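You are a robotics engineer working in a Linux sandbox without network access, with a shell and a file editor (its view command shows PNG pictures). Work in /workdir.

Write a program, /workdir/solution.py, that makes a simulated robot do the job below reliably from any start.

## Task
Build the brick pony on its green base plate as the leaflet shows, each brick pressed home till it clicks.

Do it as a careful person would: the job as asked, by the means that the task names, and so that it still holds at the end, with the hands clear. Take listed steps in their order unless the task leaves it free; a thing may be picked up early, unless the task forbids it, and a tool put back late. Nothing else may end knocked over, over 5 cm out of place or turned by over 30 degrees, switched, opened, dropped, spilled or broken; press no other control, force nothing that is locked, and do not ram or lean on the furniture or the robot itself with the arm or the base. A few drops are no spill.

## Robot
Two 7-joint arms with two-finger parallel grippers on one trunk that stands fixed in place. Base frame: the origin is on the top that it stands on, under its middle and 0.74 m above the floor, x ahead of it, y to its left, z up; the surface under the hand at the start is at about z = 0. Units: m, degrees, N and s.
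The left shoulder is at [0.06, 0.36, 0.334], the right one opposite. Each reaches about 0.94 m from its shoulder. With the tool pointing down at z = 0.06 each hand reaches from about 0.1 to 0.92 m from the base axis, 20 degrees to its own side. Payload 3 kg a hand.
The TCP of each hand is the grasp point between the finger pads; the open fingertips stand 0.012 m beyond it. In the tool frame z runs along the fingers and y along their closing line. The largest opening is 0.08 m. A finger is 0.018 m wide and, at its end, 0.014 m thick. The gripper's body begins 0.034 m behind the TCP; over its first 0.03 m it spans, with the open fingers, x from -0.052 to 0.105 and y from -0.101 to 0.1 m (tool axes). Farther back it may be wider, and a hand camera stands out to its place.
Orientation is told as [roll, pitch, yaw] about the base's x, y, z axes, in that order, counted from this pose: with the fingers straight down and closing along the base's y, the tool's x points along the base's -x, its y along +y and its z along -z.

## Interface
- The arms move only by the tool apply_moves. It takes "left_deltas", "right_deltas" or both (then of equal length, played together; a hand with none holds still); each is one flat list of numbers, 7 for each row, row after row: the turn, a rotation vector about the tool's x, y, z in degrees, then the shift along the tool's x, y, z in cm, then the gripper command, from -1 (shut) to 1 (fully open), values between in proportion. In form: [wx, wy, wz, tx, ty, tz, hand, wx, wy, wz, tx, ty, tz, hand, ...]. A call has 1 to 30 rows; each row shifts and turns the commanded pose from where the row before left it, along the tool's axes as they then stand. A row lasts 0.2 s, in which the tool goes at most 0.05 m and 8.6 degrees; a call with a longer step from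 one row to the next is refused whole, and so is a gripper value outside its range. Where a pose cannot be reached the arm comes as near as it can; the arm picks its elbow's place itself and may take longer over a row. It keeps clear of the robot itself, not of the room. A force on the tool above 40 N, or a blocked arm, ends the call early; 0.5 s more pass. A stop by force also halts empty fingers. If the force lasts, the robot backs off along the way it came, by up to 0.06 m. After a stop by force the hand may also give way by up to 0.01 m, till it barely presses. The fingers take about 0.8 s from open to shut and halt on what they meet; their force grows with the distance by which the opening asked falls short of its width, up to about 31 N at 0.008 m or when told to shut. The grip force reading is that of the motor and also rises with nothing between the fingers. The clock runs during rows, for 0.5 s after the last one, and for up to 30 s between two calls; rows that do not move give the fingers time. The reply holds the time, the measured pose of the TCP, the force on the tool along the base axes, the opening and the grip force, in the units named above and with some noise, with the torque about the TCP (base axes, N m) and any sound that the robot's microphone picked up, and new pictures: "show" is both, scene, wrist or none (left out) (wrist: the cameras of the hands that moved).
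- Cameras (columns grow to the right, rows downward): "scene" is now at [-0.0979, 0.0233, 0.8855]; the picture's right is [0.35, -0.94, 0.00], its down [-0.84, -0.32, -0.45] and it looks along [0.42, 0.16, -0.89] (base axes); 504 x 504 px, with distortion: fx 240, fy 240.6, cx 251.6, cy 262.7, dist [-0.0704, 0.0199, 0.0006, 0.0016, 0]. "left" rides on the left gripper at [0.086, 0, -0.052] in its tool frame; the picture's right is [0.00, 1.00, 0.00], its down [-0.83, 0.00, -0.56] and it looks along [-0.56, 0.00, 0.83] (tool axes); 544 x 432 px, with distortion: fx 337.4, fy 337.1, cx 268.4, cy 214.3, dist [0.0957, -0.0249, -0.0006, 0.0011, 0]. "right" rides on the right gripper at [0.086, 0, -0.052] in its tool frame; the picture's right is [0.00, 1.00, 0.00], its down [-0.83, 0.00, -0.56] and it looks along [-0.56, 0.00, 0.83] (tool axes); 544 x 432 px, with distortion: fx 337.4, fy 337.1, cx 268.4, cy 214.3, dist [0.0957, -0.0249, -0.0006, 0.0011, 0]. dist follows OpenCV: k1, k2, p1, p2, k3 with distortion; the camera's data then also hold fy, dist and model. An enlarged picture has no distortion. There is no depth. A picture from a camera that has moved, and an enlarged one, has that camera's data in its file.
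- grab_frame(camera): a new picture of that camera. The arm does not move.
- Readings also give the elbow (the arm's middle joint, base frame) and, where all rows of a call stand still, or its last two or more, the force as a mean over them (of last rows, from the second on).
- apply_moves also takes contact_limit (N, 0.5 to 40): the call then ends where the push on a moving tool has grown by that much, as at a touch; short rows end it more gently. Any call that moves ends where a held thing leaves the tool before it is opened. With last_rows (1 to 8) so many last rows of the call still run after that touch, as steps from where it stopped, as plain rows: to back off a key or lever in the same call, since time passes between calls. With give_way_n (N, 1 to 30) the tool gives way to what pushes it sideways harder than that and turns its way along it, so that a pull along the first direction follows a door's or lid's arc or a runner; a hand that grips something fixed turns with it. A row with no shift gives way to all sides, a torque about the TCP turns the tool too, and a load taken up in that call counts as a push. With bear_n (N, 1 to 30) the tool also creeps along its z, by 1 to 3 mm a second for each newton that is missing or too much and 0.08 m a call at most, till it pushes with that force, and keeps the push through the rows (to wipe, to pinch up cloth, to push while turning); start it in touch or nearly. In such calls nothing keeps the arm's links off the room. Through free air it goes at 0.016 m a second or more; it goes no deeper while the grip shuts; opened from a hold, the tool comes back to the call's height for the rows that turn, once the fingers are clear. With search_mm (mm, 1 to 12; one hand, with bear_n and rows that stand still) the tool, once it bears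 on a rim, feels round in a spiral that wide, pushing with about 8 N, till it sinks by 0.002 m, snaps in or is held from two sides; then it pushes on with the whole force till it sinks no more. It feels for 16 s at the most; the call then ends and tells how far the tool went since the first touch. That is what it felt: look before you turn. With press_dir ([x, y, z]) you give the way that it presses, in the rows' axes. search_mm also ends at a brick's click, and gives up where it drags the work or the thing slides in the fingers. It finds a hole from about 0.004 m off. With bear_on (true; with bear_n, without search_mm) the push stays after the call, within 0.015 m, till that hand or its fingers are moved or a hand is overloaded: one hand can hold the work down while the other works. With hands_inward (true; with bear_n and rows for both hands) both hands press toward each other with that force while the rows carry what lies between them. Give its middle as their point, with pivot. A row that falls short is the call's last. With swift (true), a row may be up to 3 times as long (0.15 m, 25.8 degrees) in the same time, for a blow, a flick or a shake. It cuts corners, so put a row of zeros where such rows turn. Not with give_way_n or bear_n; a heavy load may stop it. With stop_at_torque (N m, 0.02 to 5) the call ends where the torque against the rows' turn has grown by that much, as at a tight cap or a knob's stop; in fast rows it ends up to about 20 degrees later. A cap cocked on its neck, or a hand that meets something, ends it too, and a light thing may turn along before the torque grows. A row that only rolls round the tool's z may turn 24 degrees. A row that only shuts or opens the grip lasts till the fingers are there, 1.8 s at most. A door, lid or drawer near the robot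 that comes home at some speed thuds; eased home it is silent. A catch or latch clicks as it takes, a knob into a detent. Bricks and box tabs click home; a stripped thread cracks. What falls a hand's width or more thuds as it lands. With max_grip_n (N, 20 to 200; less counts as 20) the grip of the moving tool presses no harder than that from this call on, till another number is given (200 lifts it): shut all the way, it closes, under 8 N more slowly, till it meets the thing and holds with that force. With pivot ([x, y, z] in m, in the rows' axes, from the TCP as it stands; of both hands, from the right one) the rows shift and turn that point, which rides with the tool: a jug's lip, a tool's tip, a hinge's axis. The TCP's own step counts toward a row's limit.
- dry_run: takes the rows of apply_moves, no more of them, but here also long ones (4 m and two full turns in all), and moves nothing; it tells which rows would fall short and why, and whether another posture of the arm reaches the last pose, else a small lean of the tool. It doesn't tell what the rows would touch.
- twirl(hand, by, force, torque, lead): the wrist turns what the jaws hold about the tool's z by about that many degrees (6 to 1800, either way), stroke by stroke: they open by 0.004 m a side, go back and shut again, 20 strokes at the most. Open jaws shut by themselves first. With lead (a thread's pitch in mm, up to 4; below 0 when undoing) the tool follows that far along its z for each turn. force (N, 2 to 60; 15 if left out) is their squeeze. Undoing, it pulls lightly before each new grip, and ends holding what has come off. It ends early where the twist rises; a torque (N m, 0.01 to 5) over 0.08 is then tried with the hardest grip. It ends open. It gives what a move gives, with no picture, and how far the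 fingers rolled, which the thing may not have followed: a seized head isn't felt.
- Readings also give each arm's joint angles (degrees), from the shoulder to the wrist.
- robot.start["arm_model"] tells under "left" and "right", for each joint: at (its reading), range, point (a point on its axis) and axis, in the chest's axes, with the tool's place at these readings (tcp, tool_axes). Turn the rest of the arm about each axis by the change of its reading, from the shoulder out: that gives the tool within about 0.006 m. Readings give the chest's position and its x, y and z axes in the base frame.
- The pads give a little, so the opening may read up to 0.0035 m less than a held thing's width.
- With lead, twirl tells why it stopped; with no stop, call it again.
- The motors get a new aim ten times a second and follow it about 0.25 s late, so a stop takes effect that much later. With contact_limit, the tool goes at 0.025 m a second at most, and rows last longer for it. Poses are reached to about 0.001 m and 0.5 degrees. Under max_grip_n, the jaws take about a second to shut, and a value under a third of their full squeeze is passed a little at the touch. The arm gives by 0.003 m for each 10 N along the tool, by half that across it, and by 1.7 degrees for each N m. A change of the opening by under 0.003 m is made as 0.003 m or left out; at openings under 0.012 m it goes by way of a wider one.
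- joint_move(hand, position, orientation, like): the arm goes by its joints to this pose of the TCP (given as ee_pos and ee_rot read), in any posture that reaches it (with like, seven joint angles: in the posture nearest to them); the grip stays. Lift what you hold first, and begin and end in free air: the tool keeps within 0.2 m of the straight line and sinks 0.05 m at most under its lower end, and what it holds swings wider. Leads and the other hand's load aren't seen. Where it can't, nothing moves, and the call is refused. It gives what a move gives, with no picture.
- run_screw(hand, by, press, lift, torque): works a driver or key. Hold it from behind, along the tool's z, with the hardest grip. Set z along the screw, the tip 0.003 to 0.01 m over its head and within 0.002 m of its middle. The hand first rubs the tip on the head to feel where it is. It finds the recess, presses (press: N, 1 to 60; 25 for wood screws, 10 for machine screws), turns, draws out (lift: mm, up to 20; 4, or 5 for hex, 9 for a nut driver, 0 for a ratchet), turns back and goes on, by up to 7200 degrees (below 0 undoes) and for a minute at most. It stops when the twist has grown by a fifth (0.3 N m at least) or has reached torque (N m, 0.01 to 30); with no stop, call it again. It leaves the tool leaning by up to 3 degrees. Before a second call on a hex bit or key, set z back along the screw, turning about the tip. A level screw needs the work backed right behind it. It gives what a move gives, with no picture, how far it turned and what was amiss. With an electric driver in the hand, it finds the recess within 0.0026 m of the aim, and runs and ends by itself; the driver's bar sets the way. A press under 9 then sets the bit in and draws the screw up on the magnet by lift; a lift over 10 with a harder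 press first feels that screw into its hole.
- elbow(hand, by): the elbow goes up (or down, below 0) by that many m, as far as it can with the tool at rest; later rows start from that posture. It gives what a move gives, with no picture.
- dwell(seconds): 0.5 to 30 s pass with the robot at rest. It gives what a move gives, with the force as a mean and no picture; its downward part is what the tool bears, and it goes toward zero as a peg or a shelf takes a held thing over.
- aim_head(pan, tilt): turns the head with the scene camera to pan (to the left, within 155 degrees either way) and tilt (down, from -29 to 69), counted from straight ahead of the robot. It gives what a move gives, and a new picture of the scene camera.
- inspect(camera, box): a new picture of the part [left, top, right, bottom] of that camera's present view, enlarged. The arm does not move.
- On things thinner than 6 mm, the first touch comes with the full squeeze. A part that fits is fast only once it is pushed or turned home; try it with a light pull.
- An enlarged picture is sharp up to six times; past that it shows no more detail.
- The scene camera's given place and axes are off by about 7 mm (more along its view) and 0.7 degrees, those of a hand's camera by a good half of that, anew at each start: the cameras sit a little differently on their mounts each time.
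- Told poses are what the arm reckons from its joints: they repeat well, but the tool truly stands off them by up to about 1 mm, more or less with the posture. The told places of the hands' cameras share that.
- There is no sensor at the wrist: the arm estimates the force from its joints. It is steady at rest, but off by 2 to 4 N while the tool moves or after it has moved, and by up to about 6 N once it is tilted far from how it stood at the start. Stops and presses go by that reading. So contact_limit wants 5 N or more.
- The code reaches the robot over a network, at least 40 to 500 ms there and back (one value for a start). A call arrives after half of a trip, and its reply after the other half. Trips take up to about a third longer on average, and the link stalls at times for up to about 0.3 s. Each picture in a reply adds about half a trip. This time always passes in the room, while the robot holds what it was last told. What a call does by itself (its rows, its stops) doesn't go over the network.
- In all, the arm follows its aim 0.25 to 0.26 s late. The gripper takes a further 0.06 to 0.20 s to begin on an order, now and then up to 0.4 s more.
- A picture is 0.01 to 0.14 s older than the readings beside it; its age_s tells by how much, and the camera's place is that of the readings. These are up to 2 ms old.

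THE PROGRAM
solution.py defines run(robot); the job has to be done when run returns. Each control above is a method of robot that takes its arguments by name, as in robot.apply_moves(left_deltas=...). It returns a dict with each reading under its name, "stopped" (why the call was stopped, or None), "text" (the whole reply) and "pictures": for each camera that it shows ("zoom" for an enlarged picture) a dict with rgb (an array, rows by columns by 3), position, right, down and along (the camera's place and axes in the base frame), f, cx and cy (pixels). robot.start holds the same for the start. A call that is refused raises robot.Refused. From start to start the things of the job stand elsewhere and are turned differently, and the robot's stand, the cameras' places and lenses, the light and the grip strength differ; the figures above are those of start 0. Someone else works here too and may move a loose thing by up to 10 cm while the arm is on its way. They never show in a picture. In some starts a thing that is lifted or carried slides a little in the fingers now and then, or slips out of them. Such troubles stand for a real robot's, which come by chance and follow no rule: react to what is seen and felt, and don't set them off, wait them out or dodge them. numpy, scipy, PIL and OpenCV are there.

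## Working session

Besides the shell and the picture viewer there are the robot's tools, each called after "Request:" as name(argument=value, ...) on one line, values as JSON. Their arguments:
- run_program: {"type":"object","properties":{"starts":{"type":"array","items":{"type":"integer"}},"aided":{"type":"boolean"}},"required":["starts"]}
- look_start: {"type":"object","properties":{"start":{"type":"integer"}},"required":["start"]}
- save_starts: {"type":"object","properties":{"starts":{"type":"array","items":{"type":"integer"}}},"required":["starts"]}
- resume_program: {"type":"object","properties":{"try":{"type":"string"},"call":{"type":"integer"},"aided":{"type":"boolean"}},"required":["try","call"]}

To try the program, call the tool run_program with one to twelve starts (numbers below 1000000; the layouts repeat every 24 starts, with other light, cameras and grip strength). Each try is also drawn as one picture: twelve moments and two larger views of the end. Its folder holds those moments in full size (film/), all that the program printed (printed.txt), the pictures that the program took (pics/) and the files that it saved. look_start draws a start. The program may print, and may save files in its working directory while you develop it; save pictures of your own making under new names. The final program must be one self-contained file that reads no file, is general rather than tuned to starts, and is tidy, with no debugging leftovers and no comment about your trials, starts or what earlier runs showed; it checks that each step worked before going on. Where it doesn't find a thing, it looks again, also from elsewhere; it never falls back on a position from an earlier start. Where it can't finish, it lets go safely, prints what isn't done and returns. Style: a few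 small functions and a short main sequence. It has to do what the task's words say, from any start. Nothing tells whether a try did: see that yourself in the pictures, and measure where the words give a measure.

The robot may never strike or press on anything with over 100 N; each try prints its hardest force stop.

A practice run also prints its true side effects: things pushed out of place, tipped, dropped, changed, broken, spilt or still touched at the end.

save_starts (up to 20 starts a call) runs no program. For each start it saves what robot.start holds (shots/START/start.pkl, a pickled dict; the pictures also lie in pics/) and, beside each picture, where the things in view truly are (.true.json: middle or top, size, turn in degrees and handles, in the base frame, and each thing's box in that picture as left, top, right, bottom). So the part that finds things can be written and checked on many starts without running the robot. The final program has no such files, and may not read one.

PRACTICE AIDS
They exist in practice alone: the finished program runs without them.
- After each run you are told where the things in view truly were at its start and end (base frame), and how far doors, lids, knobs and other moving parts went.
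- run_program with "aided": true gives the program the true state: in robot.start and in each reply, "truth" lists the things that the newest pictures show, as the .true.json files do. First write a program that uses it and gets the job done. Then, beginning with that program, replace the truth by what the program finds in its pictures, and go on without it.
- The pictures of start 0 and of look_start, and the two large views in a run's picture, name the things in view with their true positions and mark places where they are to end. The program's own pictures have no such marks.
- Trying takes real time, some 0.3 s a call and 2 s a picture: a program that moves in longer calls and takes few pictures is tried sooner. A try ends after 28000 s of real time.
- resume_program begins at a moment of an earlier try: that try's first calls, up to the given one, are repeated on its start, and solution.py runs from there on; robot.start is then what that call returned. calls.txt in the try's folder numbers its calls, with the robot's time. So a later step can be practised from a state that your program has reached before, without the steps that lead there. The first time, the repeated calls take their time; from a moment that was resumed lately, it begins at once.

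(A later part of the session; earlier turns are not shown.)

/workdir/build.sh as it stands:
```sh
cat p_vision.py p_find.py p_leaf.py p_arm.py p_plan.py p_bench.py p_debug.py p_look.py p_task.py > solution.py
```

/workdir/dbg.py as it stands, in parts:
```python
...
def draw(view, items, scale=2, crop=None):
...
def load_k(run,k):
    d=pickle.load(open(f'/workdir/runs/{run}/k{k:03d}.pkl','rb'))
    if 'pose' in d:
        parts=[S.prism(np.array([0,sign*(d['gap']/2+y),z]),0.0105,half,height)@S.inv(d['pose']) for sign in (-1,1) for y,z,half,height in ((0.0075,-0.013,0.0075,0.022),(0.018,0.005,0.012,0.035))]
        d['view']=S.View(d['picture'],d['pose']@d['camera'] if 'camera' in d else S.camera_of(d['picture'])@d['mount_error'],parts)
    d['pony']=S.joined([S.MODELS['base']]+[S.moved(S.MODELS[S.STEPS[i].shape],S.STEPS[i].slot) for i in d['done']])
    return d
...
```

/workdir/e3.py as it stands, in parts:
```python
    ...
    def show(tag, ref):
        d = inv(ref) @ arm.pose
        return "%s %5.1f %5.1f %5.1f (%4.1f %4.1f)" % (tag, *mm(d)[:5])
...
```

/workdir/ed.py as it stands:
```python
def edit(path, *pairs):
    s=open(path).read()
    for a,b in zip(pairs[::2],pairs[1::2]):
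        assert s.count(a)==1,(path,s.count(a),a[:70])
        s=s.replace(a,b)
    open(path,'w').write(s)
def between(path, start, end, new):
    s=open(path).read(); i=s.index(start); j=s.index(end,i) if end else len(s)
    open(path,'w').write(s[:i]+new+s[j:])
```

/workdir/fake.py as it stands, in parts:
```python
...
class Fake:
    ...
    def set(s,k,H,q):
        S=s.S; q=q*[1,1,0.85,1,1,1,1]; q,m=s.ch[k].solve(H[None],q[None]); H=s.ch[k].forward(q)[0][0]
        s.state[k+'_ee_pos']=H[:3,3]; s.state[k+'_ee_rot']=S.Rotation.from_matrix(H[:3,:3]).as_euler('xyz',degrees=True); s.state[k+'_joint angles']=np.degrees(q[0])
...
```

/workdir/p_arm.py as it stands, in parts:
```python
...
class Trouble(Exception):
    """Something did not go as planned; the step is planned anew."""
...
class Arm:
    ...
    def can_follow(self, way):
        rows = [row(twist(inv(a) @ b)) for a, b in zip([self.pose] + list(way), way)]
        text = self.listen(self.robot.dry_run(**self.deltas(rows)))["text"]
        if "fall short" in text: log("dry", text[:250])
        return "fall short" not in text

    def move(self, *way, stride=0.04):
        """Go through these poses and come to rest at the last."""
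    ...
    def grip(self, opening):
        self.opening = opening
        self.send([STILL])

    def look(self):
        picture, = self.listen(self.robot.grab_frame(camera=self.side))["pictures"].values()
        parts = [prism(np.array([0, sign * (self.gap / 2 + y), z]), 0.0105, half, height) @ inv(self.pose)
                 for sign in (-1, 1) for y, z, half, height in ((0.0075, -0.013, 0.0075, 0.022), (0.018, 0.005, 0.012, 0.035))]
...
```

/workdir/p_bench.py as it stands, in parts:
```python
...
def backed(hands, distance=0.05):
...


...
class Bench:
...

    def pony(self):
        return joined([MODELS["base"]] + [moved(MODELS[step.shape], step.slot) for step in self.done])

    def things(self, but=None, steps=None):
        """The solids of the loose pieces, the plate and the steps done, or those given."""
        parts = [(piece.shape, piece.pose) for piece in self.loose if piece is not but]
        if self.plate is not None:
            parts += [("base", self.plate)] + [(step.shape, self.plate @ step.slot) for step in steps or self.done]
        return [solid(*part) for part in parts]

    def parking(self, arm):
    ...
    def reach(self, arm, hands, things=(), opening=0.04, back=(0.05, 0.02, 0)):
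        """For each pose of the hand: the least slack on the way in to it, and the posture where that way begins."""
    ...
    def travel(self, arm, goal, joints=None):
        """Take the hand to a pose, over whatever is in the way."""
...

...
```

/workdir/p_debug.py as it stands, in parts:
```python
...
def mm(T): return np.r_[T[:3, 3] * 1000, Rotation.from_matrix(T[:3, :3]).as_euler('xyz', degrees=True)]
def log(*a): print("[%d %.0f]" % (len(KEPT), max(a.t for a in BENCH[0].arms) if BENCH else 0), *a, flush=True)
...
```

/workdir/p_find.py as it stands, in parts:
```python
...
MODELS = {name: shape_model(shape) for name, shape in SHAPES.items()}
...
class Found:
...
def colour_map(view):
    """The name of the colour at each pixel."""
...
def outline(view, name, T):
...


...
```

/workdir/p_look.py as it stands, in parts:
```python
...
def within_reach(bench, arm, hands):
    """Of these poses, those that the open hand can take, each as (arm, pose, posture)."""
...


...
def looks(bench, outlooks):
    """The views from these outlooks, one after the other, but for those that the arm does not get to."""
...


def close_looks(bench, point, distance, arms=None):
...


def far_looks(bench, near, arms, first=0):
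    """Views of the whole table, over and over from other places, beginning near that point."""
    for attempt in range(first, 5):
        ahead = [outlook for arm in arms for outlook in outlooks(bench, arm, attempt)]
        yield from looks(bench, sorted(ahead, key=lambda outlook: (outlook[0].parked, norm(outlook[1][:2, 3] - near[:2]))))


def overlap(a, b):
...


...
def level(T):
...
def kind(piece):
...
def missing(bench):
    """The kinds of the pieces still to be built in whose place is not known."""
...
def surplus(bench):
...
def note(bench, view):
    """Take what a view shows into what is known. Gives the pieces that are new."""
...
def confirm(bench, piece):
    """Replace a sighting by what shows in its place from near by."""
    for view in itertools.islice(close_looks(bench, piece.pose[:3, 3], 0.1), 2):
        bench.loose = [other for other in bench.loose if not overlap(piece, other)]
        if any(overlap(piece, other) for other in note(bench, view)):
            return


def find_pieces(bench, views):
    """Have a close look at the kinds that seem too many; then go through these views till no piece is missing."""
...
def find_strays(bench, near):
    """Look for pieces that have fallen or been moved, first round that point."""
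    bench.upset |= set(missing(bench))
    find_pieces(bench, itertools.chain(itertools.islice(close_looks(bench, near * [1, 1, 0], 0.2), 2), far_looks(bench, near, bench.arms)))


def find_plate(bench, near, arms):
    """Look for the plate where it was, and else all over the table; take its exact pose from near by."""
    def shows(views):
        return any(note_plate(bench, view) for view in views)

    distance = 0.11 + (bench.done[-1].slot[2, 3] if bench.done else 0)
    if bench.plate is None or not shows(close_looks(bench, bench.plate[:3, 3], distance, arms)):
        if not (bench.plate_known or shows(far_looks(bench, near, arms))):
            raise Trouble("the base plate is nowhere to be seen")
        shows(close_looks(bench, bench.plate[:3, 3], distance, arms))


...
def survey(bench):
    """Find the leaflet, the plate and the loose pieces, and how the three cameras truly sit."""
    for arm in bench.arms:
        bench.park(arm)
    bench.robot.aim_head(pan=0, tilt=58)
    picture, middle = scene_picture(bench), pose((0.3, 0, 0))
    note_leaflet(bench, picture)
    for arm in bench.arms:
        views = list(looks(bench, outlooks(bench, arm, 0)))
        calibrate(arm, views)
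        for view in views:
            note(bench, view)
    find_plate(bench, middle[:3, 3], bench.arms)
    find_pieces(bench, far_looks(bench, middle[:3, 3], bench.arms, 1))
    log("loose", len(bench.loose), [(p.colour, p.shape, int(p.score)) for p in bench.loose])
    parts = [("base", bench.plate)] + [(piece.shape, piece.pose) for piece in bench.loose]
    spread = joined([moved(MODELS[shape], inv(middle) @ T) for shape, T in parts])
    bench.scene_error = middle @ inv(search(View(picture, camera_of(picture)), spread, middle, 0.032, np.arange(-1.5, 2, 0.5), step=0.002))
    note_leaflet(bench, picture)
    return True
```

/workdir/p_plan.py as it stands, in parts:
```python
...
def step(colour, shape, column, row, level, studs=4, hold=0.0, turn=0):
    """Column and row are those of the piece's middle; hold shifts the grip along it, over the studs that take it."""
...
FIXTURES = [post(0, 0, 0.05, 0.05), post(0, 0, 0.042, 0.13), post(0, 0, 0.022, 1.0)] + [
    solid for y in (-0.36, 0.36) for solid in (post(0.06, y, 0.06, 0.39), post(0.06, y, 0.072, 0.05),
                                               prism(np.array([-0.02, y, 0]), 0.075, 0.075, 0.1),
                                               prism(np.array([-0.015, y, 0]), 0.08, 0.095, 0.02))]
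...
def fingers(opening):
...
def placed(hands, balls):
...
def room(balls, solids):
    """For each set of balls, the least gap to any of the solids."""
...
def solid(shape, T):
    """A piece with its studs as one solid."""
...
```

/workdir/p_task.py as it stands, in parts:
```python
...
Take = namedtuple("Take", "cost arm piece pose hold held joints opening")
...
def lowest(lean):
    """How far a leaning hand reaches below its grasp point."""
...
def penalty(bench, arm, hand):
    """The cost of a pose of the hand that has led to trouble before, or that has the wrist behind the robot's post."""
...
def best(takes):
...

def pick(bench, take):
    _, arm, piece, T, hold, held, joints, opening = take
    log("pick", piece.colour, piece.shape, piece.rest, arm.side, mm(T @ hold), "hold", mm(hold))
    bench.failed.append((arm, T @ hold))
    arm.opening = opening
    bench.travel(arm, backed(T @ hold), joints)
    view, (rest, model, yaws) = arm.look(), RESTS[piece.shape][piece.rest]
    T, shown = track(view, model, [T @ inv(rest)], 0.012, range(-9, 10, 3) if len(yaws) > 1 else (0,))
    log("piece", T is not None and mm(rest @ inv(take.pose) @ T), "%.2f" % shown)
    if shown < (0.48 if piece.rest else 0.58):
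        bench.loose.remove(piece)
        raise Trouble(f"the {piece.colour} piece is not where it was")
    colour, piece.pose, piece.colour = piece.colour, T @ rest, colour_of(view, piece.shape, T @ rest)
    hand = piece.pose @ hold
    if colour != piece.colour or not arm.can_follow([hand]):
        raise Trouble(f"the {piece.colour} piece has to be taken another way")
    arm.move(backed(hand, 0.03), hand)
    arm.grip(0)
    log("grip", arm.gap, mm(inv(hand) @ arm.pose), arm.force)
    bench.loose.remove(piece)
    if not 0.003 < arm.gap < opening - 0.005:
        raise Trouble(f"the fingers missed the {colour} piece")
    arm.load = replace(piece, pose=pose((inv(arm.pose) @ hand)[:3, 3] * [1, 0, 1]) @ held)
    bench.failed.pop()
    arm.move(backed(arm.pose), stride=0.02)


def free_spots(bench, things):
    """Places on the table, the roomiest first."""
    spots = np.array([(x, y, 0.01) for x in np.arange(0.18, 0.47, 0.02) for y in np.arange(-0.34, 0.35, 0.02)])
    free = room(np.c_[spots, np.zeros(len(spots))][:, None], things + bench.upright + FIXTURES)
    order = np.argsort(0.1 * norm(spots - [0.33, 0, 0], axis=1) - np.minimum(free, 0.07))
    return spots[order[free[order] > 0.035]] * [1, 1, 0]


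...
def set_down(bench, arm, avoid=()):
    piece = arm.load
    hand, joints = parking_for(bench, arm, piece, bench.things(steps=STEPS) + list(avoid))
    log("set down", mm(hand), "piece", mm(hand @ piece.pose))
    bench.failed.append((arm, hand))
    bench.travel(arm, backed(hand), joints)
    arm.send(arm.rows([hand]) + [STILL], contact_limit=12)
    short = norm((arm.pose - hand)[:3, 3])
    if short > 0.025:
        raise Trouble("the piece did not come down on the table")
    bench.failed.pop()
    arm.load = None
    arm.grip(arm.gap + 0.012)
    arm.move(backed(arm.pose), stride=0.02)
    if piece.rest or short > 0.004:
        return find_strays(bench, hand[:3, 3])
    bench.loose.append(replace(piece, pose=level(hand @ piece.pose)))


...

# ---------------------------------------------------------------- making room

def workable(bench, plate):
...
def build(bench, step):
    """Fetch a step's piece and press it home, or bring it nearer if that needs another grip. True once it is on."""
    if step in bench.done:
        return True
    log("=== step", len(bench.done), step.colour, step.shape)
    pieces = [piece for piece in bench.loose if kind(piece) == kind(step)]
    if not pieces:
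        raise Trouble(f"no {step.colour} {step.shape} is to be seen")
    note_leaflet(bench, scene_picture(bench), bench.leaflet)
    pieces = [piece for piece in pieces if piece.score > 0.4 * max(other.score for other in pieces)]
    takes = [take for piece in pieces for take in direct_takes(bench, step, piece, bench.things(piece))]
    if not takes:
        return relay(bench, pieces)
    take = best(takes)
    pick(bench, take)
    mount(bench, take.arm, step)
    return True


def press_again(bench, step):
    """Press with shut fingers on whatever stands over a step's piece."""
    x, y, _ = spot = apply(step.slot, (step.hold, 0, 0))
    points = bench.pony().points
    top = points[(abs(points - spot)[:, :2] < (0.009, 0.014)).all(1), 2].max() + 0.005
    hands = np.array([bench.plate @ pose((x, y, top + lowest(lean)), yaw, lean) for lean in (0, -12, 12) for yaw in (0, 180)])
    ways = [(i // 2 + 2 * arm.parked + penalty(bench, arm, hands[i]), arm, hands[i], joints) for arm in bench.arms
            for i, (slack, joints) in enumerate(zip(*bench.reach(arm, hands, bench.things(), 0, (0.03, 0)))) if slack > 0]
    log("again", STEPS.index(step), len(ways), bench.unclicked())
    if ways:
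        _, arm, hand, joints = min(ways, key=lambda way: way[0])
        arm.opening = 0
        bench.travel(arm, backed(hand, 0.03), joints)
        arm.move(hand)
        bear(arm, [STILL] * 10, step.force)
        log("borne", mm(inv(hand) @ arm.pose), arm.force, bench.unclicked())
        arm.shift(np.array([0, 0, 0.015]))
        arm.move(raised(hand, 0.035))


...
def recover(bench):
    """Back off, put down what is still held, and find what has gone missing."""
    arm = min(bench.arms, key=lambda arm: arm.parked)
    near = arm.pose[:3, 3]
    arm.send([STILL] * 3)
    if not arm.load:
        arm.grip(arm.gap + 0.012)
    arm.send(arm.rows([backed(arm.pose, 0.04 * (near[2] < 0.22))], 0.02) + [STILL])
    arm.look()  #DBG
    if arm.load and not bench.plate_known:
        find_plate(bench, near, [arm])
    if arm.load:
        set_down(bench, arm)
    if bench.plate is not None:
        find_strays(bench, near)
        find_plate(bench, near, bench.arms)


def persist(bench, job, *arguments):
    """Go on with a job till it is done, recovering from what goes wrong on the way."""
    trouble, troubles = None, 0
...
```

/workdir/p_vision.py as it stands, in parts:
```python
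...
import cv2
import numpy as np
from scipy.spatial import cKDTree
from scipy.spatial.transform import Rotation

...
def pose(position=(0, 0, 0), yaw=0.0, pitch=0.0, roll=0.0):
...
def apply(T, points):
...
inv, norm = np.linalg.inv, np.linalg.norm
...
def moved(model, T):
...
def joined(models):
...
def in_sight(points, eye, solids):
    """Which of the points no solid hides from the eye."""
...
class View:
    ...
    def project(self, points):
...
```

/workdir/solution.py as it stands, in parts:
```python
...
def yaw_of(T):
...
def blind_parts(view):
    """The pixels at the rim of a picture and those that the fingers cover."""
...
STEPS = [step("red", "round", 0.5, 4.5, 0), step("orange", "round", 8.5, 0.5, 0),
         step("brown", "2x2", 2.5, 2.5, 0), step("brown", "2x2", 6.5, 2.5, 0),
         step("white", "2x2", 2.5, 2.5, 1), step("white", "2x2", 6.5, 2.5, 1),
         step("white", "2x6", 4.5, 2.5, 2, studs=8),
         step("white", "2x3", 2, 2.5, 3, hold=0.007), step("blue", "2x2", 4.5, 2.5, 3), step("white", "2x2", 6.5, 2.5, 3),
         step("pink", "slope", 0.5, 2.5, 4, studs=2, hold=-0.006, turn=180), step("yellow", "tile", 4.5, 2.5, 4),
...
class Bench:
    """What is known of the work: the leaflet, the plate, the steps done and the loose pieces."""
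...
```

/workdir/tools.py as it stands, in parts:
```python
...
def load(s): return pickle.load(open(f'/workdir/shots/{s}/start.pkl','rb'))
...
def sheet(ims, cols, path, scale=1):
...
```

```bash
cd /workdir && export OMP_NUM_THREADS=1
python - <<'E'
from ed import *
edit('p_vision.py', "import numpy as np\n", "import numpy as np\nfrom scipy import ndimage\n")
edit('p_bench.py',
'''    def things(self, but=None, steps=None):
        """The solids of the loose pieces, the plate and the steps done, or those given."""
        parts = [(piece.shape, piece.pose) for piece in self.loose if piece is not but]
        if self.plate is not None:
            parts += [("base", self.plate)] + [(step.shape, self.plate @ step.slot) for step in steps or self.done]
        return [solid(*part) for part in parts]
''','''    def parts(self, but=None, steps=None):
        """The shapes and poses of the loose pieces, the plate and the steps done, or those given."""
        parts = [(piece.shape, piece.pose) for piece in self.loose if piece is not but]
        if self.plate is not None:
            parts += [("base", self.plate)] + [(step.shape, self.plate @ step.slot) for step in steps or self.done]
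        return parts

    def things(self, but=None, steps=None):
        return [solid(*part) for part in self.parts(but, steps)]
''')
edit('p_look.py',
'''def far_looks(''','''def looks_round(bench, point, distance):
    for turn in range(0, 360, 60):
        hands = [pose(point, turn, lean) @ pose((-0.025, 0, distance)) for lean in (15, 0, 30)]
        arms = sorted(bench.arms, key=lambda arm: arm.parked)
        yield from looks(bench, [outlook for arm in arms for outlook in within_reach(bench, arm, hands)][:1])


def far_looks(''',
'''        bench.loose = [other for other in bench.loose if not overlap(piece, other)]
        if any(overlap(piece, other) for other in note(bench, view)):
            return
''','''        bench.loose = [other for other in bench.loose if not overlap(piece, other)]
        note(bench, view)
        bench.loose = [other for other in bench.loose if other.score > 5 or other.rest or not overlap(piece, other)]
        if any(overlap(piece, other) for other in bench.loose):
            return
''',
'''    """Look for pieces that have fallen or been moved, first round that point."""
    bench.upset |= set(missing(bench))
    find_pieces(bench, itertools.chain(itertools.islice(close_looks(bench, near * [1, 1, 0], 0.2), 2), far_looks(bench, near, bench.arms)))
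''','''    """Look round that point for pieces that have fallen or been moved."""
    bench.upset |= set(missing(bench))
    find_pieces(bench, itertools.islice(close_looks(bench, near * [1, 1, 0], 0.2), 2))


def colour_votes(bench, view, colour):
    """For each pixel: 1 where that colour shows and no known piece explains it, -2 where another colour shows."""
    shows = colour_map(view) == colour
    known = np.any([outline(view, *part) & (part[0] != "base") for part in bench.parts()], 0)
    return (shows & ~ndimage.binary_dilation(known, iterations=3)) - 2.0 * ~ndimage.binary_dilation(shows, iterations=2)


def stray_points(bench, views, colour, centre):
    """The points of the biggest lump round a centre that shows in that colour from all sides and is no known piece."""
    grid = centre + np.moveaxis(np.mgrid[-0.14:0.14:0.003, -0.14:0.14:0.003, 0.002:0.2:0.003], 0, -1)
    votes = np.array([ndimage.map_coordinates(colour_votes(bench, view, colour), view.project(grid).T[::-1], order=0).T for view in views])
    likely, total = (votes > 0).sum(0) > 1, np.zeros(grid.shape[:3])
    likely[likely] = room(np.insert(grid[likely], 3, 0, 1)[:, None], bench.upright + FIXTURES) > 0.02
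    for view, vote in zip(views, votes):
        total[likely] += vote[likely] * in_sight(grid[likely], view.camera[:3, 3], view.blockers + bench.things())
    lumps, _ = ndimage.label(total >= max(2, 0.6 * total.max()))
    return grid[lumps == 1 + np.bincount(lumps.ravel(), minlength=2)[1:].argmax()]
''',
'''    parts = [("base", bench.plate)] + [(piece.shape, piece.pose) for piece in bench.loose]
    spread = joined([moved(MODELS[shape], inv(middle) @ T) for shape, T in parts])
''','''    spread = joined([moved(MODELS[shape], inv(middle) @ T) for shape, T in bench.parts()])
''')
edit('p_task.py',
'''def pick(bench, take):
    _, arm, piece, T, hold, held, joints, opening = take
    log("pick", piece.colour, piece.shape, piece.rest, arm.side, mm(T @ hold), "hold", mm(hold))
    bench.failed.append((arm, T @ hold))
    arm.opening = opening
    bench.travel(arm, backed(T @ hold), joints)
''','''def approach(bench, take):
    log("pick", take.piece.colour, take.piece.shape, take.piece.rest, take.arm.side, mm(take.pose @ take.hold), "hold", mm(take.hold))
    bench.failed.append((take.arm, take.pose @ take.hold))
    take.arm.opening = take.opening
    bench.travel(take.arm, backed(take.pose @ take.hold), take.joints)


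def seize(bench, take):
    """Come down on a piece, the last bit gently, then grip it and lift it."""
    arm, hand = take.arm, take.piece.pose @ take.hold
    arm.move(*(backed(hand, distance) for distance in (0.03, 0.004, 0.002, 0)))
    arm.grip(0)
    log("grip", arm.gap, mm(inv(hand) @ arm.pose), arm.force)
    bench.loose = [other for other in bench.loose if other is not take.piece]
    if not 0.003 < arm.gap < take.opening - 0.005:
        raise Trouble(f"the fingers missed the {take.piece.colour} piece")
    arm.load = replace(take.piece, pose=pose((inv(arm.pose) @ hand)[:3, 3] * [1, 0, 1]) @ take.held)
    bench.failed.pop()
    arm.move(backed(arm.pose), stride=0.02)


def pick(bench, take):
    _, arm, piece, T, hold, *_ = take
    approach(bench, take)
''')
between('p_task.py','''    hand = piece.pose @ hold
    if colour != piece.colour''','def free_spots','''    if colour != piece.colour or not arm.can_follow([piece.pose @ hold]):
        raise Trouble(f"the {piece.colour} piece has to be taken another way")
    seize(bench, take)


''')
edit('p_task.py',
'''    if piece.rest or short > 0.004:
        return find_strays(bench, hand[:3, 3])
    bench.loose.append(replace(piece, pose=level(hand @ piece.pose)))
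''','''    if piece.score and not piece.rest and short < 0.004:
        return bench.loose.append(replace(piece, pose=level(hand @ piece.pose)))
    find_strays(bench, hand[:3, 3])
    if kind(piece) in missing(bench):
        raise Trouble(f"the {piece.colour} piece is not where it was set down")
''',
'''# ---------------------------------------------------------------- making room
''','''def stray_takes(bench, colour, shape, points):
    """The ways to grip a piece of which only the room that it takes up is known, with nothing else between the fingers."""
    things, ways = bench.things(), list(itertools.product((0, 15, -15, 28, -28, 46), np.arange(0, 0.016, 0.002)))
    grips = np.array([pose((0, 0, lowest(lean) + rise), 0, lean) for lean, rise in ways])
    for yaw, arm in itertools.product(range(0, 360, 15), bench.arms):
        low, high = np.percentile(apply(pose(yaw=-yaw), points), (2, 98), 0)
        piece = Found(colour, shape, pose(yaw=yaw) @ pose(np.r_[(low + high)[:2] / 2, low[2]]), 0)
        opening = high[1] - low[1] + 0.016
        slack, joints = bench.reach(arm, piece.pose @ grips, things, opening)
        shut = room(placed(piece.pose @ grips, fingers(0)), things)
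        for (lean, rise), hold, spare, posture in zip(ways, grips, np.minimum(slack, shut), joints):
            if spare > 0 and opening <= 0.08 and rise < 0.6 * (high[2] - low[2]):
                cost = 500 * (opening + rise) + abs(lean) / 15 + penalty(bench, arm, piece.pose @ hold) - 200 * min(spare, 0.004)
                yield Take(cost, arm, piece, piece.pose, hold, inv(hold), posture, opening)


def fish_out(bench, centre):
    """Find a missing piece that lies askew or on top of something near that point, and put it on the table."""
    views = list(looks_round(bench, centre, 0.17 + bench.height())) if missing(bench) else []
    for colour, shape in missing(bench) if len(views) > 1 else ():
        points = stray_points(bench, views, colour, centre)
        takes = list(stray_takes(bench, colour, shape, points)) if len(points) > 50 else []
        log("fish", colour, shape, len(views), len(points), len(points) and np.percentile(points, (2, 98), 0).ravel() * 1000, len(takes))
        if takes:
            take = best(takes)
            approach(bench, take)
            take.arm.look()  #DBG
            seize(bench, take)
            take.arm.look()  #DBG
            return set_down(bench, take.arm)


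# ---------------------------------------------------------------- making room
''',
'''    pieces = [piece for piece in pieces if piece.score > 0.4 * max(other.score for other in pieces)]
''','''    pieces = sorted(pieces, key=lambda piece: piece.score)[surplus(bench)[kind(step)]:]
    pieces = [piece for piece in pieces if piece.score > 0.4 * pieces[-1].score]
''',
'''        find_strays(bench, near)
        find_plate(bench, near, bench.arms)
''','''        find_strays(bench, near)
        find_plate(bench, near, bench.arms)
        fish_out(bench, bench.plate[:3, 3])
        find_pieces(bench, far_looks(bench, near, bench.arms))
        fish_out(bench, near * [1, 1, 0])
''',
'''    x, y, _ = spot = apply(step.slot, (step.hold, 0, 0))
''','''    spot = apply(step.slot, (step.hold, 0, 0))
''',
'''pose((x, y, top + lowest(lean)), yaw, lean) for lean in (0, -12, 12)''','''pose((*spot[:2], top + lowest(lean)), yaw, lean) for lean in (0, -12, 12)''')
edit('p_bench.py','''    def pony(self):
''','''    def height(self):
        return self.done[-1].slot[2, 3] if self.done else 0

    def pony(self):
''')
edit('p_look.py','''0.11 + (bench.done[-1].slot[2, 3] if bench.done else 0)''','''0.11 + bench.height()''')
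E
grep -n "take.piece.pose @ take.hold" p_task.py; cat build.sh
```

```text
120:    arm, hand = take.arm, take.piece.pose @ take.hold
cat p_vision.py p_find.py p_leaf.py p_arm.py p_plan.py p_bench.py p_debug.py p_look.py p_task.py > solution.py
```

```bash
cd /workdir && export OMP_NUM_THREADS=1 && cat > p_test.py <<'E'


_mount, _mend, DROPPED = mount, mend, set()
_dice = np.random.default_rng()
def mount(bench, arm, step):
    i = STEPS.index(step)
    if i in DROPS and i not in DROPPED:
        DROPPED.add(i)
        x, y = _dice.uniform(-0.07, 0.07), _dice.choice([-1, 1]) * _dice.uniform(0.02, 0.05)
        if _dice.random() < 0.3: x, y = step.slot[:2, 3] + _dice.uniform(-0.008, 0.008, 2)
        goal = bench.plate @ pose((x, y, bench.height() + 0.035 + _dice.uniform(0, 0.02))) @ pose(yaw=yaw_of(step.slot) + _dice.uniform(-25, 25))
        bench.travel(arm, goal @ inv(arm.load.pose))
        log("DROP", i, step.colour, step.shape, "%.3f %.3f" % (x, y))
        arm.load = None
        arm.grip(0.06)
        raise Trouble("dropped for a test")
    return _mount(bench, arm, step)
def mend(bench):
    fake = len(bench.done) in POPS
    bench.sounds["pop"] += fake
    try: return _mend(bench)
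    finally: bench.sounds["pop"] -= fake
DROPS, POPS = (1, 2, 4, 6, 7, 10, 11, 14, 17, 18), (7, 17)
E
sh build.sh && cat p_test.py >> solution.py && python -c "import solution" && cat > t37.py <<'E'
# offline smoke test of stray_points / stray_takes
from dbg import *
from fake import Fake
import time
run='023_start26'; ds=[load_k(run,k) for k in (70,75,80,85)]
b=S.Bench(Fake(S,2)); d=ds[0]; b.plate=d['plate']; b.done=[S.STEPS[i] for i in d['done']]; b.leaflet=d['leaflet']
b.loose=[S.Found(*p) for p in d['loose'] if p[0]!='yellow']
t=time.time(); pts=S.stray_points(b,[d['view'] for d in ds],'yellow',np.array([0.4,-0.3,0])); print(len(pts),np.percentile(pts,(2,98),0)*1000,time.time()-t)
takes=list(S.stray_takes(b,'yellow','tile',pts)); print(len(takes),time.time()-t); k=S.best(takes); print(k.cost,S.mm(k.pose@k.hold),k.opening)
pts=S.stray_points(b,[d['view'] for d in ds],'blue',np.array([0.4,-0.3,0])); print(len(pts))
pts=S.stray_points(b,[d['view'] for d in ds],'white',np.array([0.4,-0.3,0])); print(len(pts))
E
python t37.py
```

```text
396 [[ 401.  -356.     2. ]
 [ 431.3 -323.    17. ]] 0.7111771106719971
872 6.120782852172852
19.927922061357858 [ 417.5 -339.5   14.     0.     0.   135. ] 0.04145584412271572
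0
67
```

```bash
cd /workdir && export OMP_NUM_THREADS=1 && cat >> t37.py <<'E'
print(np.percentile(pts,(2,98),0)*1000, [(p.shape,p.pose[:2,3]*1000) for p in b.loose if p.colour=='white'])
ims=[]
for d in ds:
    v=d['view']; cv=S.colour_votes(b,v,'white'); im=draw(v,[(v.project(pts),(255,0,0))],1); im[cv>0]=im[cv>0]//2+np.uint8([0,0,120]); ims.append(im)
sheet(ims,2,'v/show.png')
E
python t37.py
```

```text
396 [[ 401.  -356.     2. ]
 [ 431.3 -323.    17. ]] 0.8834235668182373
872 5.97783350944519
19.927922061357858 [ 417.5 -339.5   14.     0.     0.   135. ] 0.04145584412271572
0
67
[[ 440.96 -355.04   71.  ]
 [ 455.   -338.     86.  ]] [('2x3', array([335.42, 318.83])), ('slope', array([ 345.55, -344.03])), ('1x2', array([368.77, 374.26])), ('2x2', array([ 62.2 , 135.04])), ('peg', array([238.88, 343.79])), ('peg', array([226.84, -46.13]))]
```

View /workdir/v/show.png

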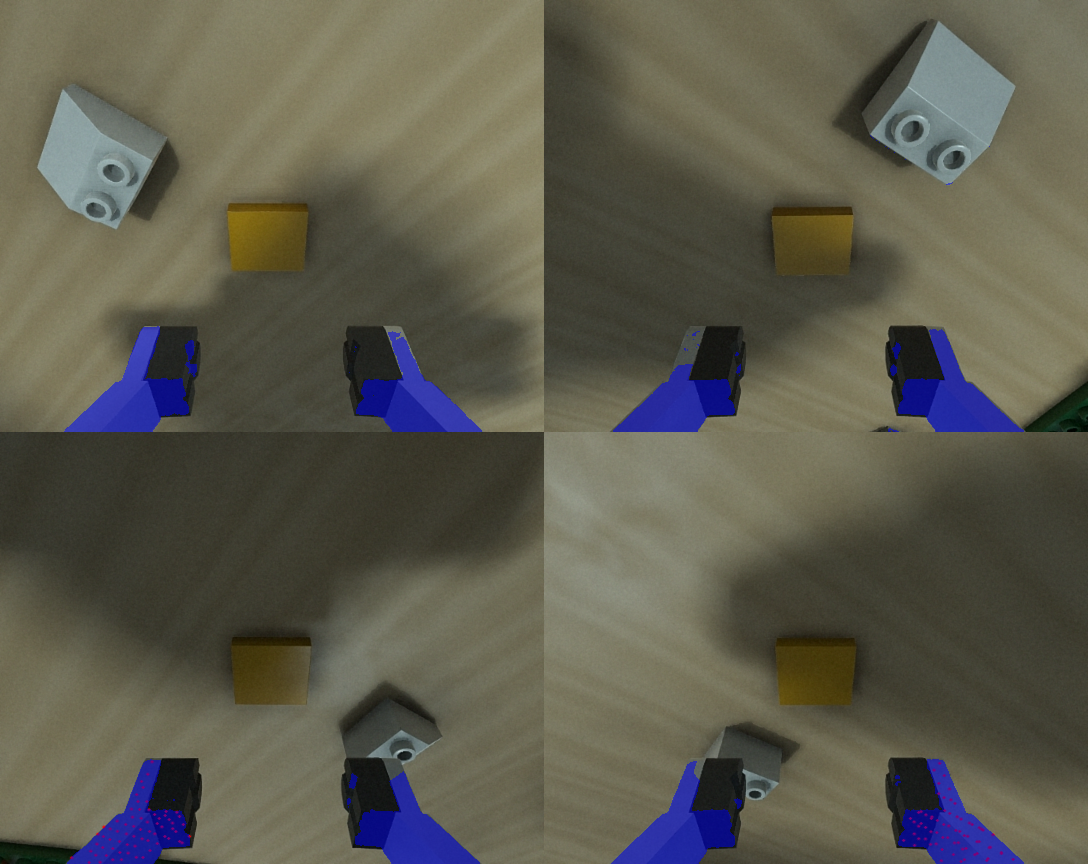

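```bash
cd /workdir && export OMP_NUM_THREADS=1 && python - <<'E'
from ed import *
edit('p_look.py','''    return (shows & ~ndimage.binary_dilation(known, iterations=3)) - 2.0''','''    return (shows & ~ndimage.binary_dilation(known | blind_parts(view), iterations=3)) - 2.0''')
edit('p_task.py','''opening = high[1] - low[1] + 0.016''','''opening = high[1] - low[1] + 0.02''')
E
sh build.sh && cat p_test.py >> solution.py && python t37.py 2>&1 | head -8
```

```text
396 [[ 401.  -356.     2. ]
 [ 431.3 -323.    17. ]] 0.9895439147949219
872 6.547305345535278
21.92792206135786 [ 417.5 -339.5   14.     0.     0.   135. ] 0.04545584412271572
0
0
Traceback (most recent call last):
  File "/workdir/t37.py", line 12, in <module>
```

Request:
run_program(starts=[33,37])

```text
start 33: the program ran to its end; ended at 1040 s after 443 calls; force stops 4, the hardest at 50 N; side effects: none; picture: runs/024_start33/film.png
truly, at the start (base frame, m): green base plate middle [0.303, -0.113, 0.005], turned -180.0 degrees; orange round brick middle [0.437, -0.08, 0.012], turned 155.0 degrees; red round brick middle [0.461, 0.188, 0.012], turned -93.0 degrees; brown two-by-two brick middle [0.191, 0.07, 0.012], turned -124.0 degrees; brown two-by-two brick middle [0.262, 0.108, 0.012], turned -150.0 degrees; white two-by-two brick middle [0.08, -0.107, 0.012], turned 59.0 degrees; white two-by-two brick middle [0.294, -0.257, 0.012], turned -123.0 degrees; white two-by-six brick middle [0.353, -0.478, 0.012], turned -1.0 degrees; white two-by-three brick middle [0.108, -0.039, 0.012], turned 16.0 degrees; blue two-by-two brick middle [0.438, -0.243, 0.012], turned 152.0 degrees; white two-by-two brick middle [0.479, -0.143, 0.012], turned 24.0 degrees; pink two-by-two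 sloped brick middle [0.218, 0.224, 0.012], turned -153.0 degrees; yellow two-by-two building tile middle [0.226, -0.231, 0.003], turned 37.0 degrees; white two-by-two brick middle [0.395, 0.178, 0.012], turned -110.0 degrees; white two-by-three brick middle [0.331, 0.036, 0.012], turned 72.0 degrees; pink two-by-two sloped brick middle [0.131, 0.16, 0.012], turned 143.0 degrees
truly, at the end (base frame, m): green base plate middle [0.298, -0.113, 0.005], turned -180.0 degrees; orange round brick middle [0.276, -0.109, 0.021], turned -154.0 degrees; red round brick middle [0.234, -0.081, 0.018], turned -90.0 degrees; brown two-by-two brick middle [0.191, 0.07, 0.012], turned -124.0 degrees; brown two-by-two brick middle [0.262, 0.108, 0.012], turned -150.0 degrees; white two-by-two brick middle [0.08, -0.107, 0.012], turned 59.0 degrees; white two-by-two brick middle [0.294, -0.257, 0.012], turned -123.0 degrees; white two-by-six brick middle [0.353, -0.478, 0.012], turned -1.0 degrees; white two-by-three brick middle [0.108, -0.039, 0.012], turned 16.0 degrees; blue two-by-two brick middle [0.438, -0.243, 0.012], turned 152.0 degrees; white two-by-two brick middle [0.479, -0.143, 0.012], turned 24.0 degrees; pink two-by-two sloped brick middle [0.218, 0.224, 0.012], turned -153.0 degrees; yellow two-by-two building tile middle [0.226, -0.231, 0.003], turned 37.0 degrees; white two-by-two brick middle [0.395, 0.178, 0.012], turned -110.0 degrees; white two-by-three brick middle [0.331, 0.036, 0.012], turned 72.0 degrees; pink two-by-two sloped brick middle [0.131, 0.16, 0.012], turned 143.0 degrees
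'): 1}
[109 951] plate seen [ 296.68 -109.61   -0.55    0.31   -0.15    0.08] 0.8338928106011938 0.7127920838067391
[115 992] fish orange round 6 157 [ 267.68 -123.61   11.    288.68 -108.61   47.  ] 1479
[115 992] pick orange round 0 left [ 278.21 -116.17   25.      0.      0.     30.  ] hold [ 0.  0. 14.  0.  0.  0.]
[115 1009] elbow 0.010 [-48.9 -39.8 -22.1] [-55.2 -38.6 -17. ] [-75.17 -37.34  -0.  ] [-0.15 -0.17 -0.  ] 1.2
[116 1024] told ['stopped in row 9 (left hand): the force on the tool passed its limit at 46 N (the readings are from after the stop); the commanded pose is now the measured one']
[116 1024] TROUBLE the left hand did not get to its place: stopped in row 9 (left hand): the force on the tool passed its limit at 46 N (the readings are from after the stop); the commanded pose is now the measured one
Not done: the last 19 pieces, because the left hand did not get to its place: stopped in row 9 (left hand): the force on the tool passed its limit at 46 N (the readings are from after the stop); the commanded pose is now the measured one
[116 1037] short [-1.82 -0.69  5.59  0.1  -0.4  -0.  ] [ 2.3  -1.7  -0.24] [-30. -47. -37. 145. -27.  77.  25.]
[116 1040] elbow 0.039 [-29.8 -47.6 -36.4] [-59.1 -38.4 -13.5] [-75.17 -37.32   0.01] [-0.17 -0.15 -0.3 ] 1.7
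done 1 0 ................................................................................................................................................................................................................................................................................................................................................................................................................................................................................................................................................................................................................................................................................................................................................................................................................................................................................................................................................................................................................................................................................................................................................................................................................................................

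start 37: the program ran to its end; ended at 4191 s after 1518 calls; force stops 0; side effects: none; picture: runs/024_start37/film.png
truly, at the start (base frame, m): green base plate middle [0.411, -0.062, 0.005], turned -46.0 degrees; orange round brick middle [0.362, 0.267, 0.012], turned -21.0 degrees; red round brick middle [0.148, 0.176, 0.012], turned 162.0 degrees; brown two-by-two brick middle [0.509, 0.331, 0.012], turned 163.0 degrees; brown two-by-two brick middle [0.283, 0.379, 0.012], turned 120.0 degrees; white two-by-two brick middle [0.243, 0.04, 0.012], turned -158.0 degrees; white two-by-two brick middle [0.45, -0.32, 0.012], turned 33.0 degrees; white two-by-six brick middle [0.118, -0.187, 0.012], turned -42.0 degrees; blue two-by-two brick middle [0.259, -0.394, 0.012], turned -39.0 degrees; white two-by-two brick middle [0.373, 0.094, 0.012], turned 8.0 degrees; pink two-by-two sloped brick middle [0.34, 0.191, 0.012], turned 143.0 degrees; yellow two-by-two building tile middle [0.275, -0.044, 0.003], turned -107.0 degrees; white two-by-two brick middle [0.209, 0.114, 0.012], turned 164.0 degrees; white two-by-three brick middle [0.147, 0.066, 0.012], turned -180.0 degrees; pink two-by-two sloped brick middle [0.189, 0.285, 0.012], turned 165.0 degrees; white one-by-two brick middle [0.3, 0.13, 0.012], turned -101.0 degrees
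truly, at the end (base frame, m): green base plate middle [0.414, -0.065, 0.005], turned -44.0 degrees; orange round brick middle [0.39, 0.003, 0.018], turned -44.0 degrees; red round brick middle [0.438, -0.132, 0.018], turned 136.0 degrees; brown two-by-two brick middle [0.437, -0.087, 0.018], turned -44.0 degrees; brown two-by-two brick middle [0.391, -0.042, 0.018], turned -134.0 degrees; white two-by-two brick middle [0.378, -0.078, 0.022], turned -142.0 degrees; white two-by-two brick middle [0.437, -0.087, 0.037], turned 46.0 degrees; white two-by-six brick middle [0.421, -0.064, 0.061], turned -58.0 degrees; white two-by-three brick middle [0.263, 0.475, 0.012], turned -133.0 degrees; blue two-by-two brick middle [0.259, -0.394, 0.012], turned -39.0 degrees; white two-by-two brick middle [0.373, 0.094, 0.012], turned 8.0 degrees; pink two-by-two sloped brick middle [0.34, 0.191, 0.012], turned 143.0 degrees; yellow two-by-two building tile middle [0.275, -0.044, 0.003], turned -107.0 degrees; white two-by-two brick middle [0.391, -0.042, 0.037], turned 136.0 degrees; white two-by-three brick middle [0.147, 0.066, 0.012], turned -180.0 degrees; pink two-by-two sloped brick middle [0.189, 0.285, 0.012], turned 165.0 degrees
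ssing {('white', '2x6'): 1, ('white', '2x2'): 1}
[386 4040] missing {('white', '2x6'): 1, ('white', '2x2'): 1}
[387 4049] missing {('white', '2x6'): 1, ('white', '2x2'): 1}
[388 4058] missing {('white', '2x6'): 1, ('white', '2x2'): 1}
[388 4068] elbow 0.010 [-51.1 -40.1 -19.9] [-61.4 -38.3 -11.5] [-75.14 -37.33   0.01] [ 0.07  0.12 -0.1 ] 1.4
[388 4077] short [-2.16  2.2   2.39  0.18 -0.1   0.38] [-1.87 -1.54 -0.32] [ -7.  12.  38. 115.  -5.  96.   5.]
[389 4079] missing {('white', '2x6'): 1, ('white', '2x2'): 1}
[389 4089] elbow 0.009 [ 10.5 -18.6  47.2] [ 18.4 -16.5  39.7] [ 58.99 -12.6   -0.01] [-0.14  0.12 -0.13] 1.5
[390 4089] missing {('white', '2x6'): 1, ('white', '2x2'): 1}
[391 4095] missing {('white', '2x6'): 1, ('white', '2x2'): 1}
[392 4102] missing {('white', '2x6'): 1, ('white', '2x2'): 1}
[393 4108] missing {('white', '2x6'): 1, ('white', '2x2'): 1}
[399 4160] fish white 2x6 6 10082 [ 518.3 -245.    29.   566.3    1.   161. ] 0
[399 4160] fish white 2x2 6 10082 [ 518.3 -245.    29.   566.3    1.   161. ] 0
[399 4160] === step 6 white 2x6
[399 4160] TROUBLE no white 2x6 is to be seen
Not done: the last 14 pieces, because no white 2x6 is to be seen
[399 4191] elbow 0.009 [-51.9 -39.7 -19.6] [-58.7 -38.4 -14. ] [-75.2  -37.33  -0.01] [ 0.12 -0.34 -0.1 ] 1.3
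done 6 0 ................................................................................................................................................................................................................................................................................................................................................................................................................................................................................................................................................................................................................................................................................................................................................................................................................................................................................................................................................................................................................................................................................................................................................................................................................................................
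```

```bash
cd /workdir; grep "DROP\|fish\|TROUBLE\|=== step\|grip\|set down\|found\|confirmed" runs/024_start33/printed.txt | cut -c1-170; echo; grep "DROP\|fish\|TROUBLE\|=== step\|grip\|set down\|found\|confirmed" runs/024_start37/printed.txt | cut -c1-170
```

```text
[12 105] === step 0 red round
[14 128] grip 0.0308 [-0.14  0.22 -0.1  -0.2   0.   -0.02] [ 0.66 -0.59  0.44]
[16 154] === step 1 orange round
[18 166] grip 0.0308 [-0.16 -0.19 -0.8   0.1   0.    0.15] [ 0.08 -0.57  0.38]
[18 172] TROUBLE the piece has slipped out of the fingers
[28 237] fish orange round 6 142 [ 286.76 -122.61   25.46  295.76  -95.61   56.54] 1731
[29 276] TROUBLE the left hand did not get to its place: stopped in row 2 (left hand): the force on the tool passed its limit at 45 N (the readings are from after the sto
[39 347] fish orange round 6 60 [ 278.31 -108.89   17.54  287.31  -96.89   68.  ] 1740
[40 382] TROUBLE the right hand did not get to its place: stopped in row 9 (right hand): the force on the tool passed its limit at 50 N (the readings are from after the s
[50 446] fish orange round 6 19 [ 287.13 -116.73   33.08  290.13 -110.73   53.  ] 0
[104 894] fish orange round 6 202 [ 276. -116.   11.  291.  -95.   71.] 1512
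[105 928] TROUBLE the right hand did not get to its place: stopped in row 7 (right hand): the force on the tool passed its limit at 48 N (the readings are from after the 
[115 992] fish orange round 6 157 [ 267.68 -123.61   11.    288.68 -108.61   47.  ] 1479
[116 1024] TROUBLE the left hand did not get to its place: stopped in row 9 (left hand): the force on the tool passed its limit at 46 N (the readings are from after the s

[12 114] === step 0 red round
[14 137] grip 0.0306 [-0.24  0.49 -0.7  -0.    0.1  -0.04] [ 0.55 -1.99  2.03]
[16 160] === step 1 orange round
[18 174] grip 0.0306 [-0.39 -0.64 -0.7   0.1  -0.    0.08] [ 0.11 -2.39  2.85]
[18 182] DROP 1 orange round 0.018 0.039
[18 183] TROUBLE dropped for a test
[20 192]   found orange round 1 [ 359.67 -128.97   23.3   180.      0.   -166.15] 49
[21 199]   confirmed [('orange', 'round', 1, 43)]
[22 205] === step 1 orange round
[24 244] grip 0.0307 [ 0.37 -0.15 -0.48 -0.29  0.1  -0.07] [ 2.28 -0.91  1.12]
[24 246] set down [ 368.22 -202.02   22.83    0.    -34.      9.75] piece [ 363.79 -202.79   15.52  -90.    -60.    -80.25]
[25 272]   found orange round 3 [ 362.29 -204.42   15.52  -90.    -68.    -79.59] 13
[26 279]   confirmed [('orange', 'round', 3, 26)]
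[26 279] === step 1 orange round
[28 296] grip 0.0309 [ 0.43  0.12 -0.65 -0.24 -0.1   0.11] [ 3.04 -1.02 -1.37]
[28 298] set down [404.02 261.36  14.61   0.    50.    18.61] piece [403.24 261.09   3.23  -4.55 -11.11  41.06]
[29 325]   found orange round 0 [402.33 258.34   0.    -0.    -0.    44.41] 57
[30 333]   confirmed [('orange', 'round', 0, 60)]
[30 333] === step 1 orange round
[32 346] grip 0.031 [-0.86  0.24 -0.1  -0.3  -0.1  -0.04] [ 1.97 -1.33  0.6 ]
[34 373] === step 2 brown 2x2
[36 386] grip 0.031 [ 0.31 -0.24  0.6   0.1   0.1  -0.19] [0.82 0.36 0.32]
[36 394] DROP 2 brown 2x2 -0.010 0.039
[36 396] TROUBLE dropped for a test
[46 465] fish brown 2x2 6 1248 [ 377.74 -115.8     5.    407.74  -82.8    68.  ] 633
[47 488] grip 0.0312 [ 0.4  -0.31 -0.3   0.2  -0.2  -0.1 ] [ 0.82 -0.37  2.23]
[48 490] set down [ 180.1  -120.38   19.7     0.      0.    -75.95] piece [ 180.   -120.      0.      0.      0.    -75.95]
[49 510]   found brown 2x2 0 [ 182.46 -123.23    0.     -0.     -0.     15.89] 55
[50 520]   confirmed [('brown', '2x2', 0, 74)]
[50 520] === step 2 brown 2x2
[52 533] grip 0.031 [ 0.18 -0.02 -0.2  -0.1  -0.3  -0.26] [ 0.71 -0.1   0.82]
[54 558] === step 3 brown 2x2
[56 575] grip 0.031 [-0.25 -0.28  0.02 -0.01 -0.   -0.02] [2.68 0.03 0.34]
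[56 577] set down [ 352.37 -181.22   17.9     0.    -28.      9.07] piece [ 360.   -180.      0.      0.      0.   -170.93]
[56 597] === step 3 brown 2x2
[58 608] grip 0.031 [ 0.5  -0.04  0.6  -0.1  -0.1  -0.29] [1.83 0.18 1.3 ]
[60 632] === step 4 white 2x2
[62 644] grip 0.031 [ 0.44 -0.58 -0.8   0.3  -0.1  -0.06] [ 0.92 -0.53  0.56]
[62 651] DROP 4 white 2x2 0.005 0.030
[62 653] TROUBLE dropped for a test
[72 722] fish white 2x2 6 6366 [ 499.51 -116.91   23.    544.51   33.09  119.  ] 0
[126 1223] fish white 2x2 6 4895 [ 471.6 -121.8   23.   528.6    1.2  137. ] 0
[126 1223] === step 4 white 2x2
[128 1246] grip 0.031 [-0.8   0.31  0.4  -0.1  -0.1   0.17] [0.72 0.37 1.77]
[130 1269] === step 5 white 2x2
[132 1282] grip 0.031 [ 0.44  0.25  0.1   0.2  -0.1  -0.08] [ 0.02 -1.48  2.23]
[135 1342] === step 6 white 2x6
[137 1377] grip 0.031 [ 0.27  0.11  0.1  -0.   -0.3  -0.1 ] [0.25 0.27 2.11]
[137 1378] set down [300.16  39.79  18.1    0.     0.   -53.12] piece [300.    40.     0.     0.     0.   126.88]
[137 1391] === step 6 white 2x6
[139 1402] grip 0.031 [ 0.9   0.64 -0.2   0.2  -0.1  -0.1 ] [ 0.31 -1.49  1.3 ]
[139 1408] DROP 6 white 2x6 -0.004 -0.006
[139 1410] TROUBLE dropped for a test
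[149 1483] fish white 2x6 6 10652 [ 493.93 -129.65   26.    547.93   59.35  143.  ] 0
[149 1483] fish white 2x2 6 10652 [ 493.93 -129.65   26.    547.93   59.35  143.  ] 0
[203 2057] fish white 2x6 6 7945 [ 502.4 -104.5   29.   553.4   30.5  155. ] 0
[203 2057] fish white 2x2 6 7945 [ 502.4 -104.5   29.   553.4   30.5  155. ] 0
[203 2057] === step 6 white 2x6
[203 2057] TROUBLE no white 2x6 is to be seen
[215 2185] fish white 2x6 6 10923 [ 490.82 -120.59   26.    547.82   59.41  146.  ] 0
[215 2185] fish white 2x2 6 10923 [ 490.82 -120.59   26.    547.82   59.41  146.  ] 0
[269 2766] fish white 2x6 6 9793 [ 510.3 -109.1   29.   561.3   43.9  158. ] 0
[269 2766] fish white 2x2 6 9793 [ 510.3 -109.1   29.   561.3   43.9  158. ] 0
[269 2766] === step 6 white 2x6
[269 2766] TROUBLE no white 2x6 is to be seen
[281 2892] fish white 2x6 6 11203 [ 490.93 -114.81   26.    547.93   59.19  146.  ] 0
[281 2892] fish white 2x2 6 11203 [ 490.93 -114.81   26.    547.93   59.19  146.  ] 0
[335 3489] fish white 2x6 6 11293 [ 511.  -233.8   29.   565.    24.2  164. ] 0
[335 3489] fish white 2x2 6 11293 [ 511.  -233.8   29.   565.    24.2  164. ] 0
[335 3489] === step 6 white 2x6
[335 3489] TROUBLE no white 2x6 is to be seen
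[345 3578] fish white 2x6 6 11370 [ 490.88 -114.6    26.    547.88   56.4   146.  ] 0
[345 3578] fish white 2x2 6 11370 [ 490.88 -114.6    26.    547.88   56.4   146.  ] 0
[399 4160] fish white 2x6 6 10082 [ 518.3 -245.    29.   566.3    1.   161. ] 0
[399 4160] fish white 2x2 6 10082 [ 518.3 -245.    29.   566.3    1.   161. ] 0
[399 4160] === step 6 white 2x6
[399 4160] TROUBLE no white 2x6 is to be seen
```

```bash
cd /workdir && export OMP_NUM_THREADS=1 && sh build.sh && cat > t38.py <<'E'
# votes overlay: python t38.py run lastk colour
from dbg import *
from fake import Fake
import sys,time
def state(run,last,n=6):
    ds=[load_k(run,k) for k in range(last-n+1,last+1)]
    b=S.Bench(Fake(S,int(run.split('start')[1])%24)); d=ds[-1]; b.plate=d['plate']; b.done=[S.STEPS[i] for i in d['done']]; b.leaflet=d['leaflet']
    b.loose=[S.Found(*p) for p in d['loose']]; b.plate_known=True
    return b,[d['view'] for d in ds]
if __name__=='__main__':
    run,last,colour=sys.argv[1],int(sys.argv[2]),sys.argv[3]
    b,views=state(run,last)
    pts=S.stray_points(b,views,colour,b.plate[:3,3]); print(len(pts),len(pts) and np.percentile(pts,(2,98),0)*1000)
    ims=[]
    for v in views:
        cv=S.colour_votes(b,v,colour); im=v.rgb.copy(); im[cv>0]=im[cv>0]//2+np.uint8([0,0,120]); ims.append(im)
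    sheet([v.rgb for v in views]+ims,3,'v/show.png')
E
python t38.py 024_start33 28 orange
```

```text
142 [[ 286.76 -122.61   25.46]
 [ 295.76  -95.61   56.54]]
```

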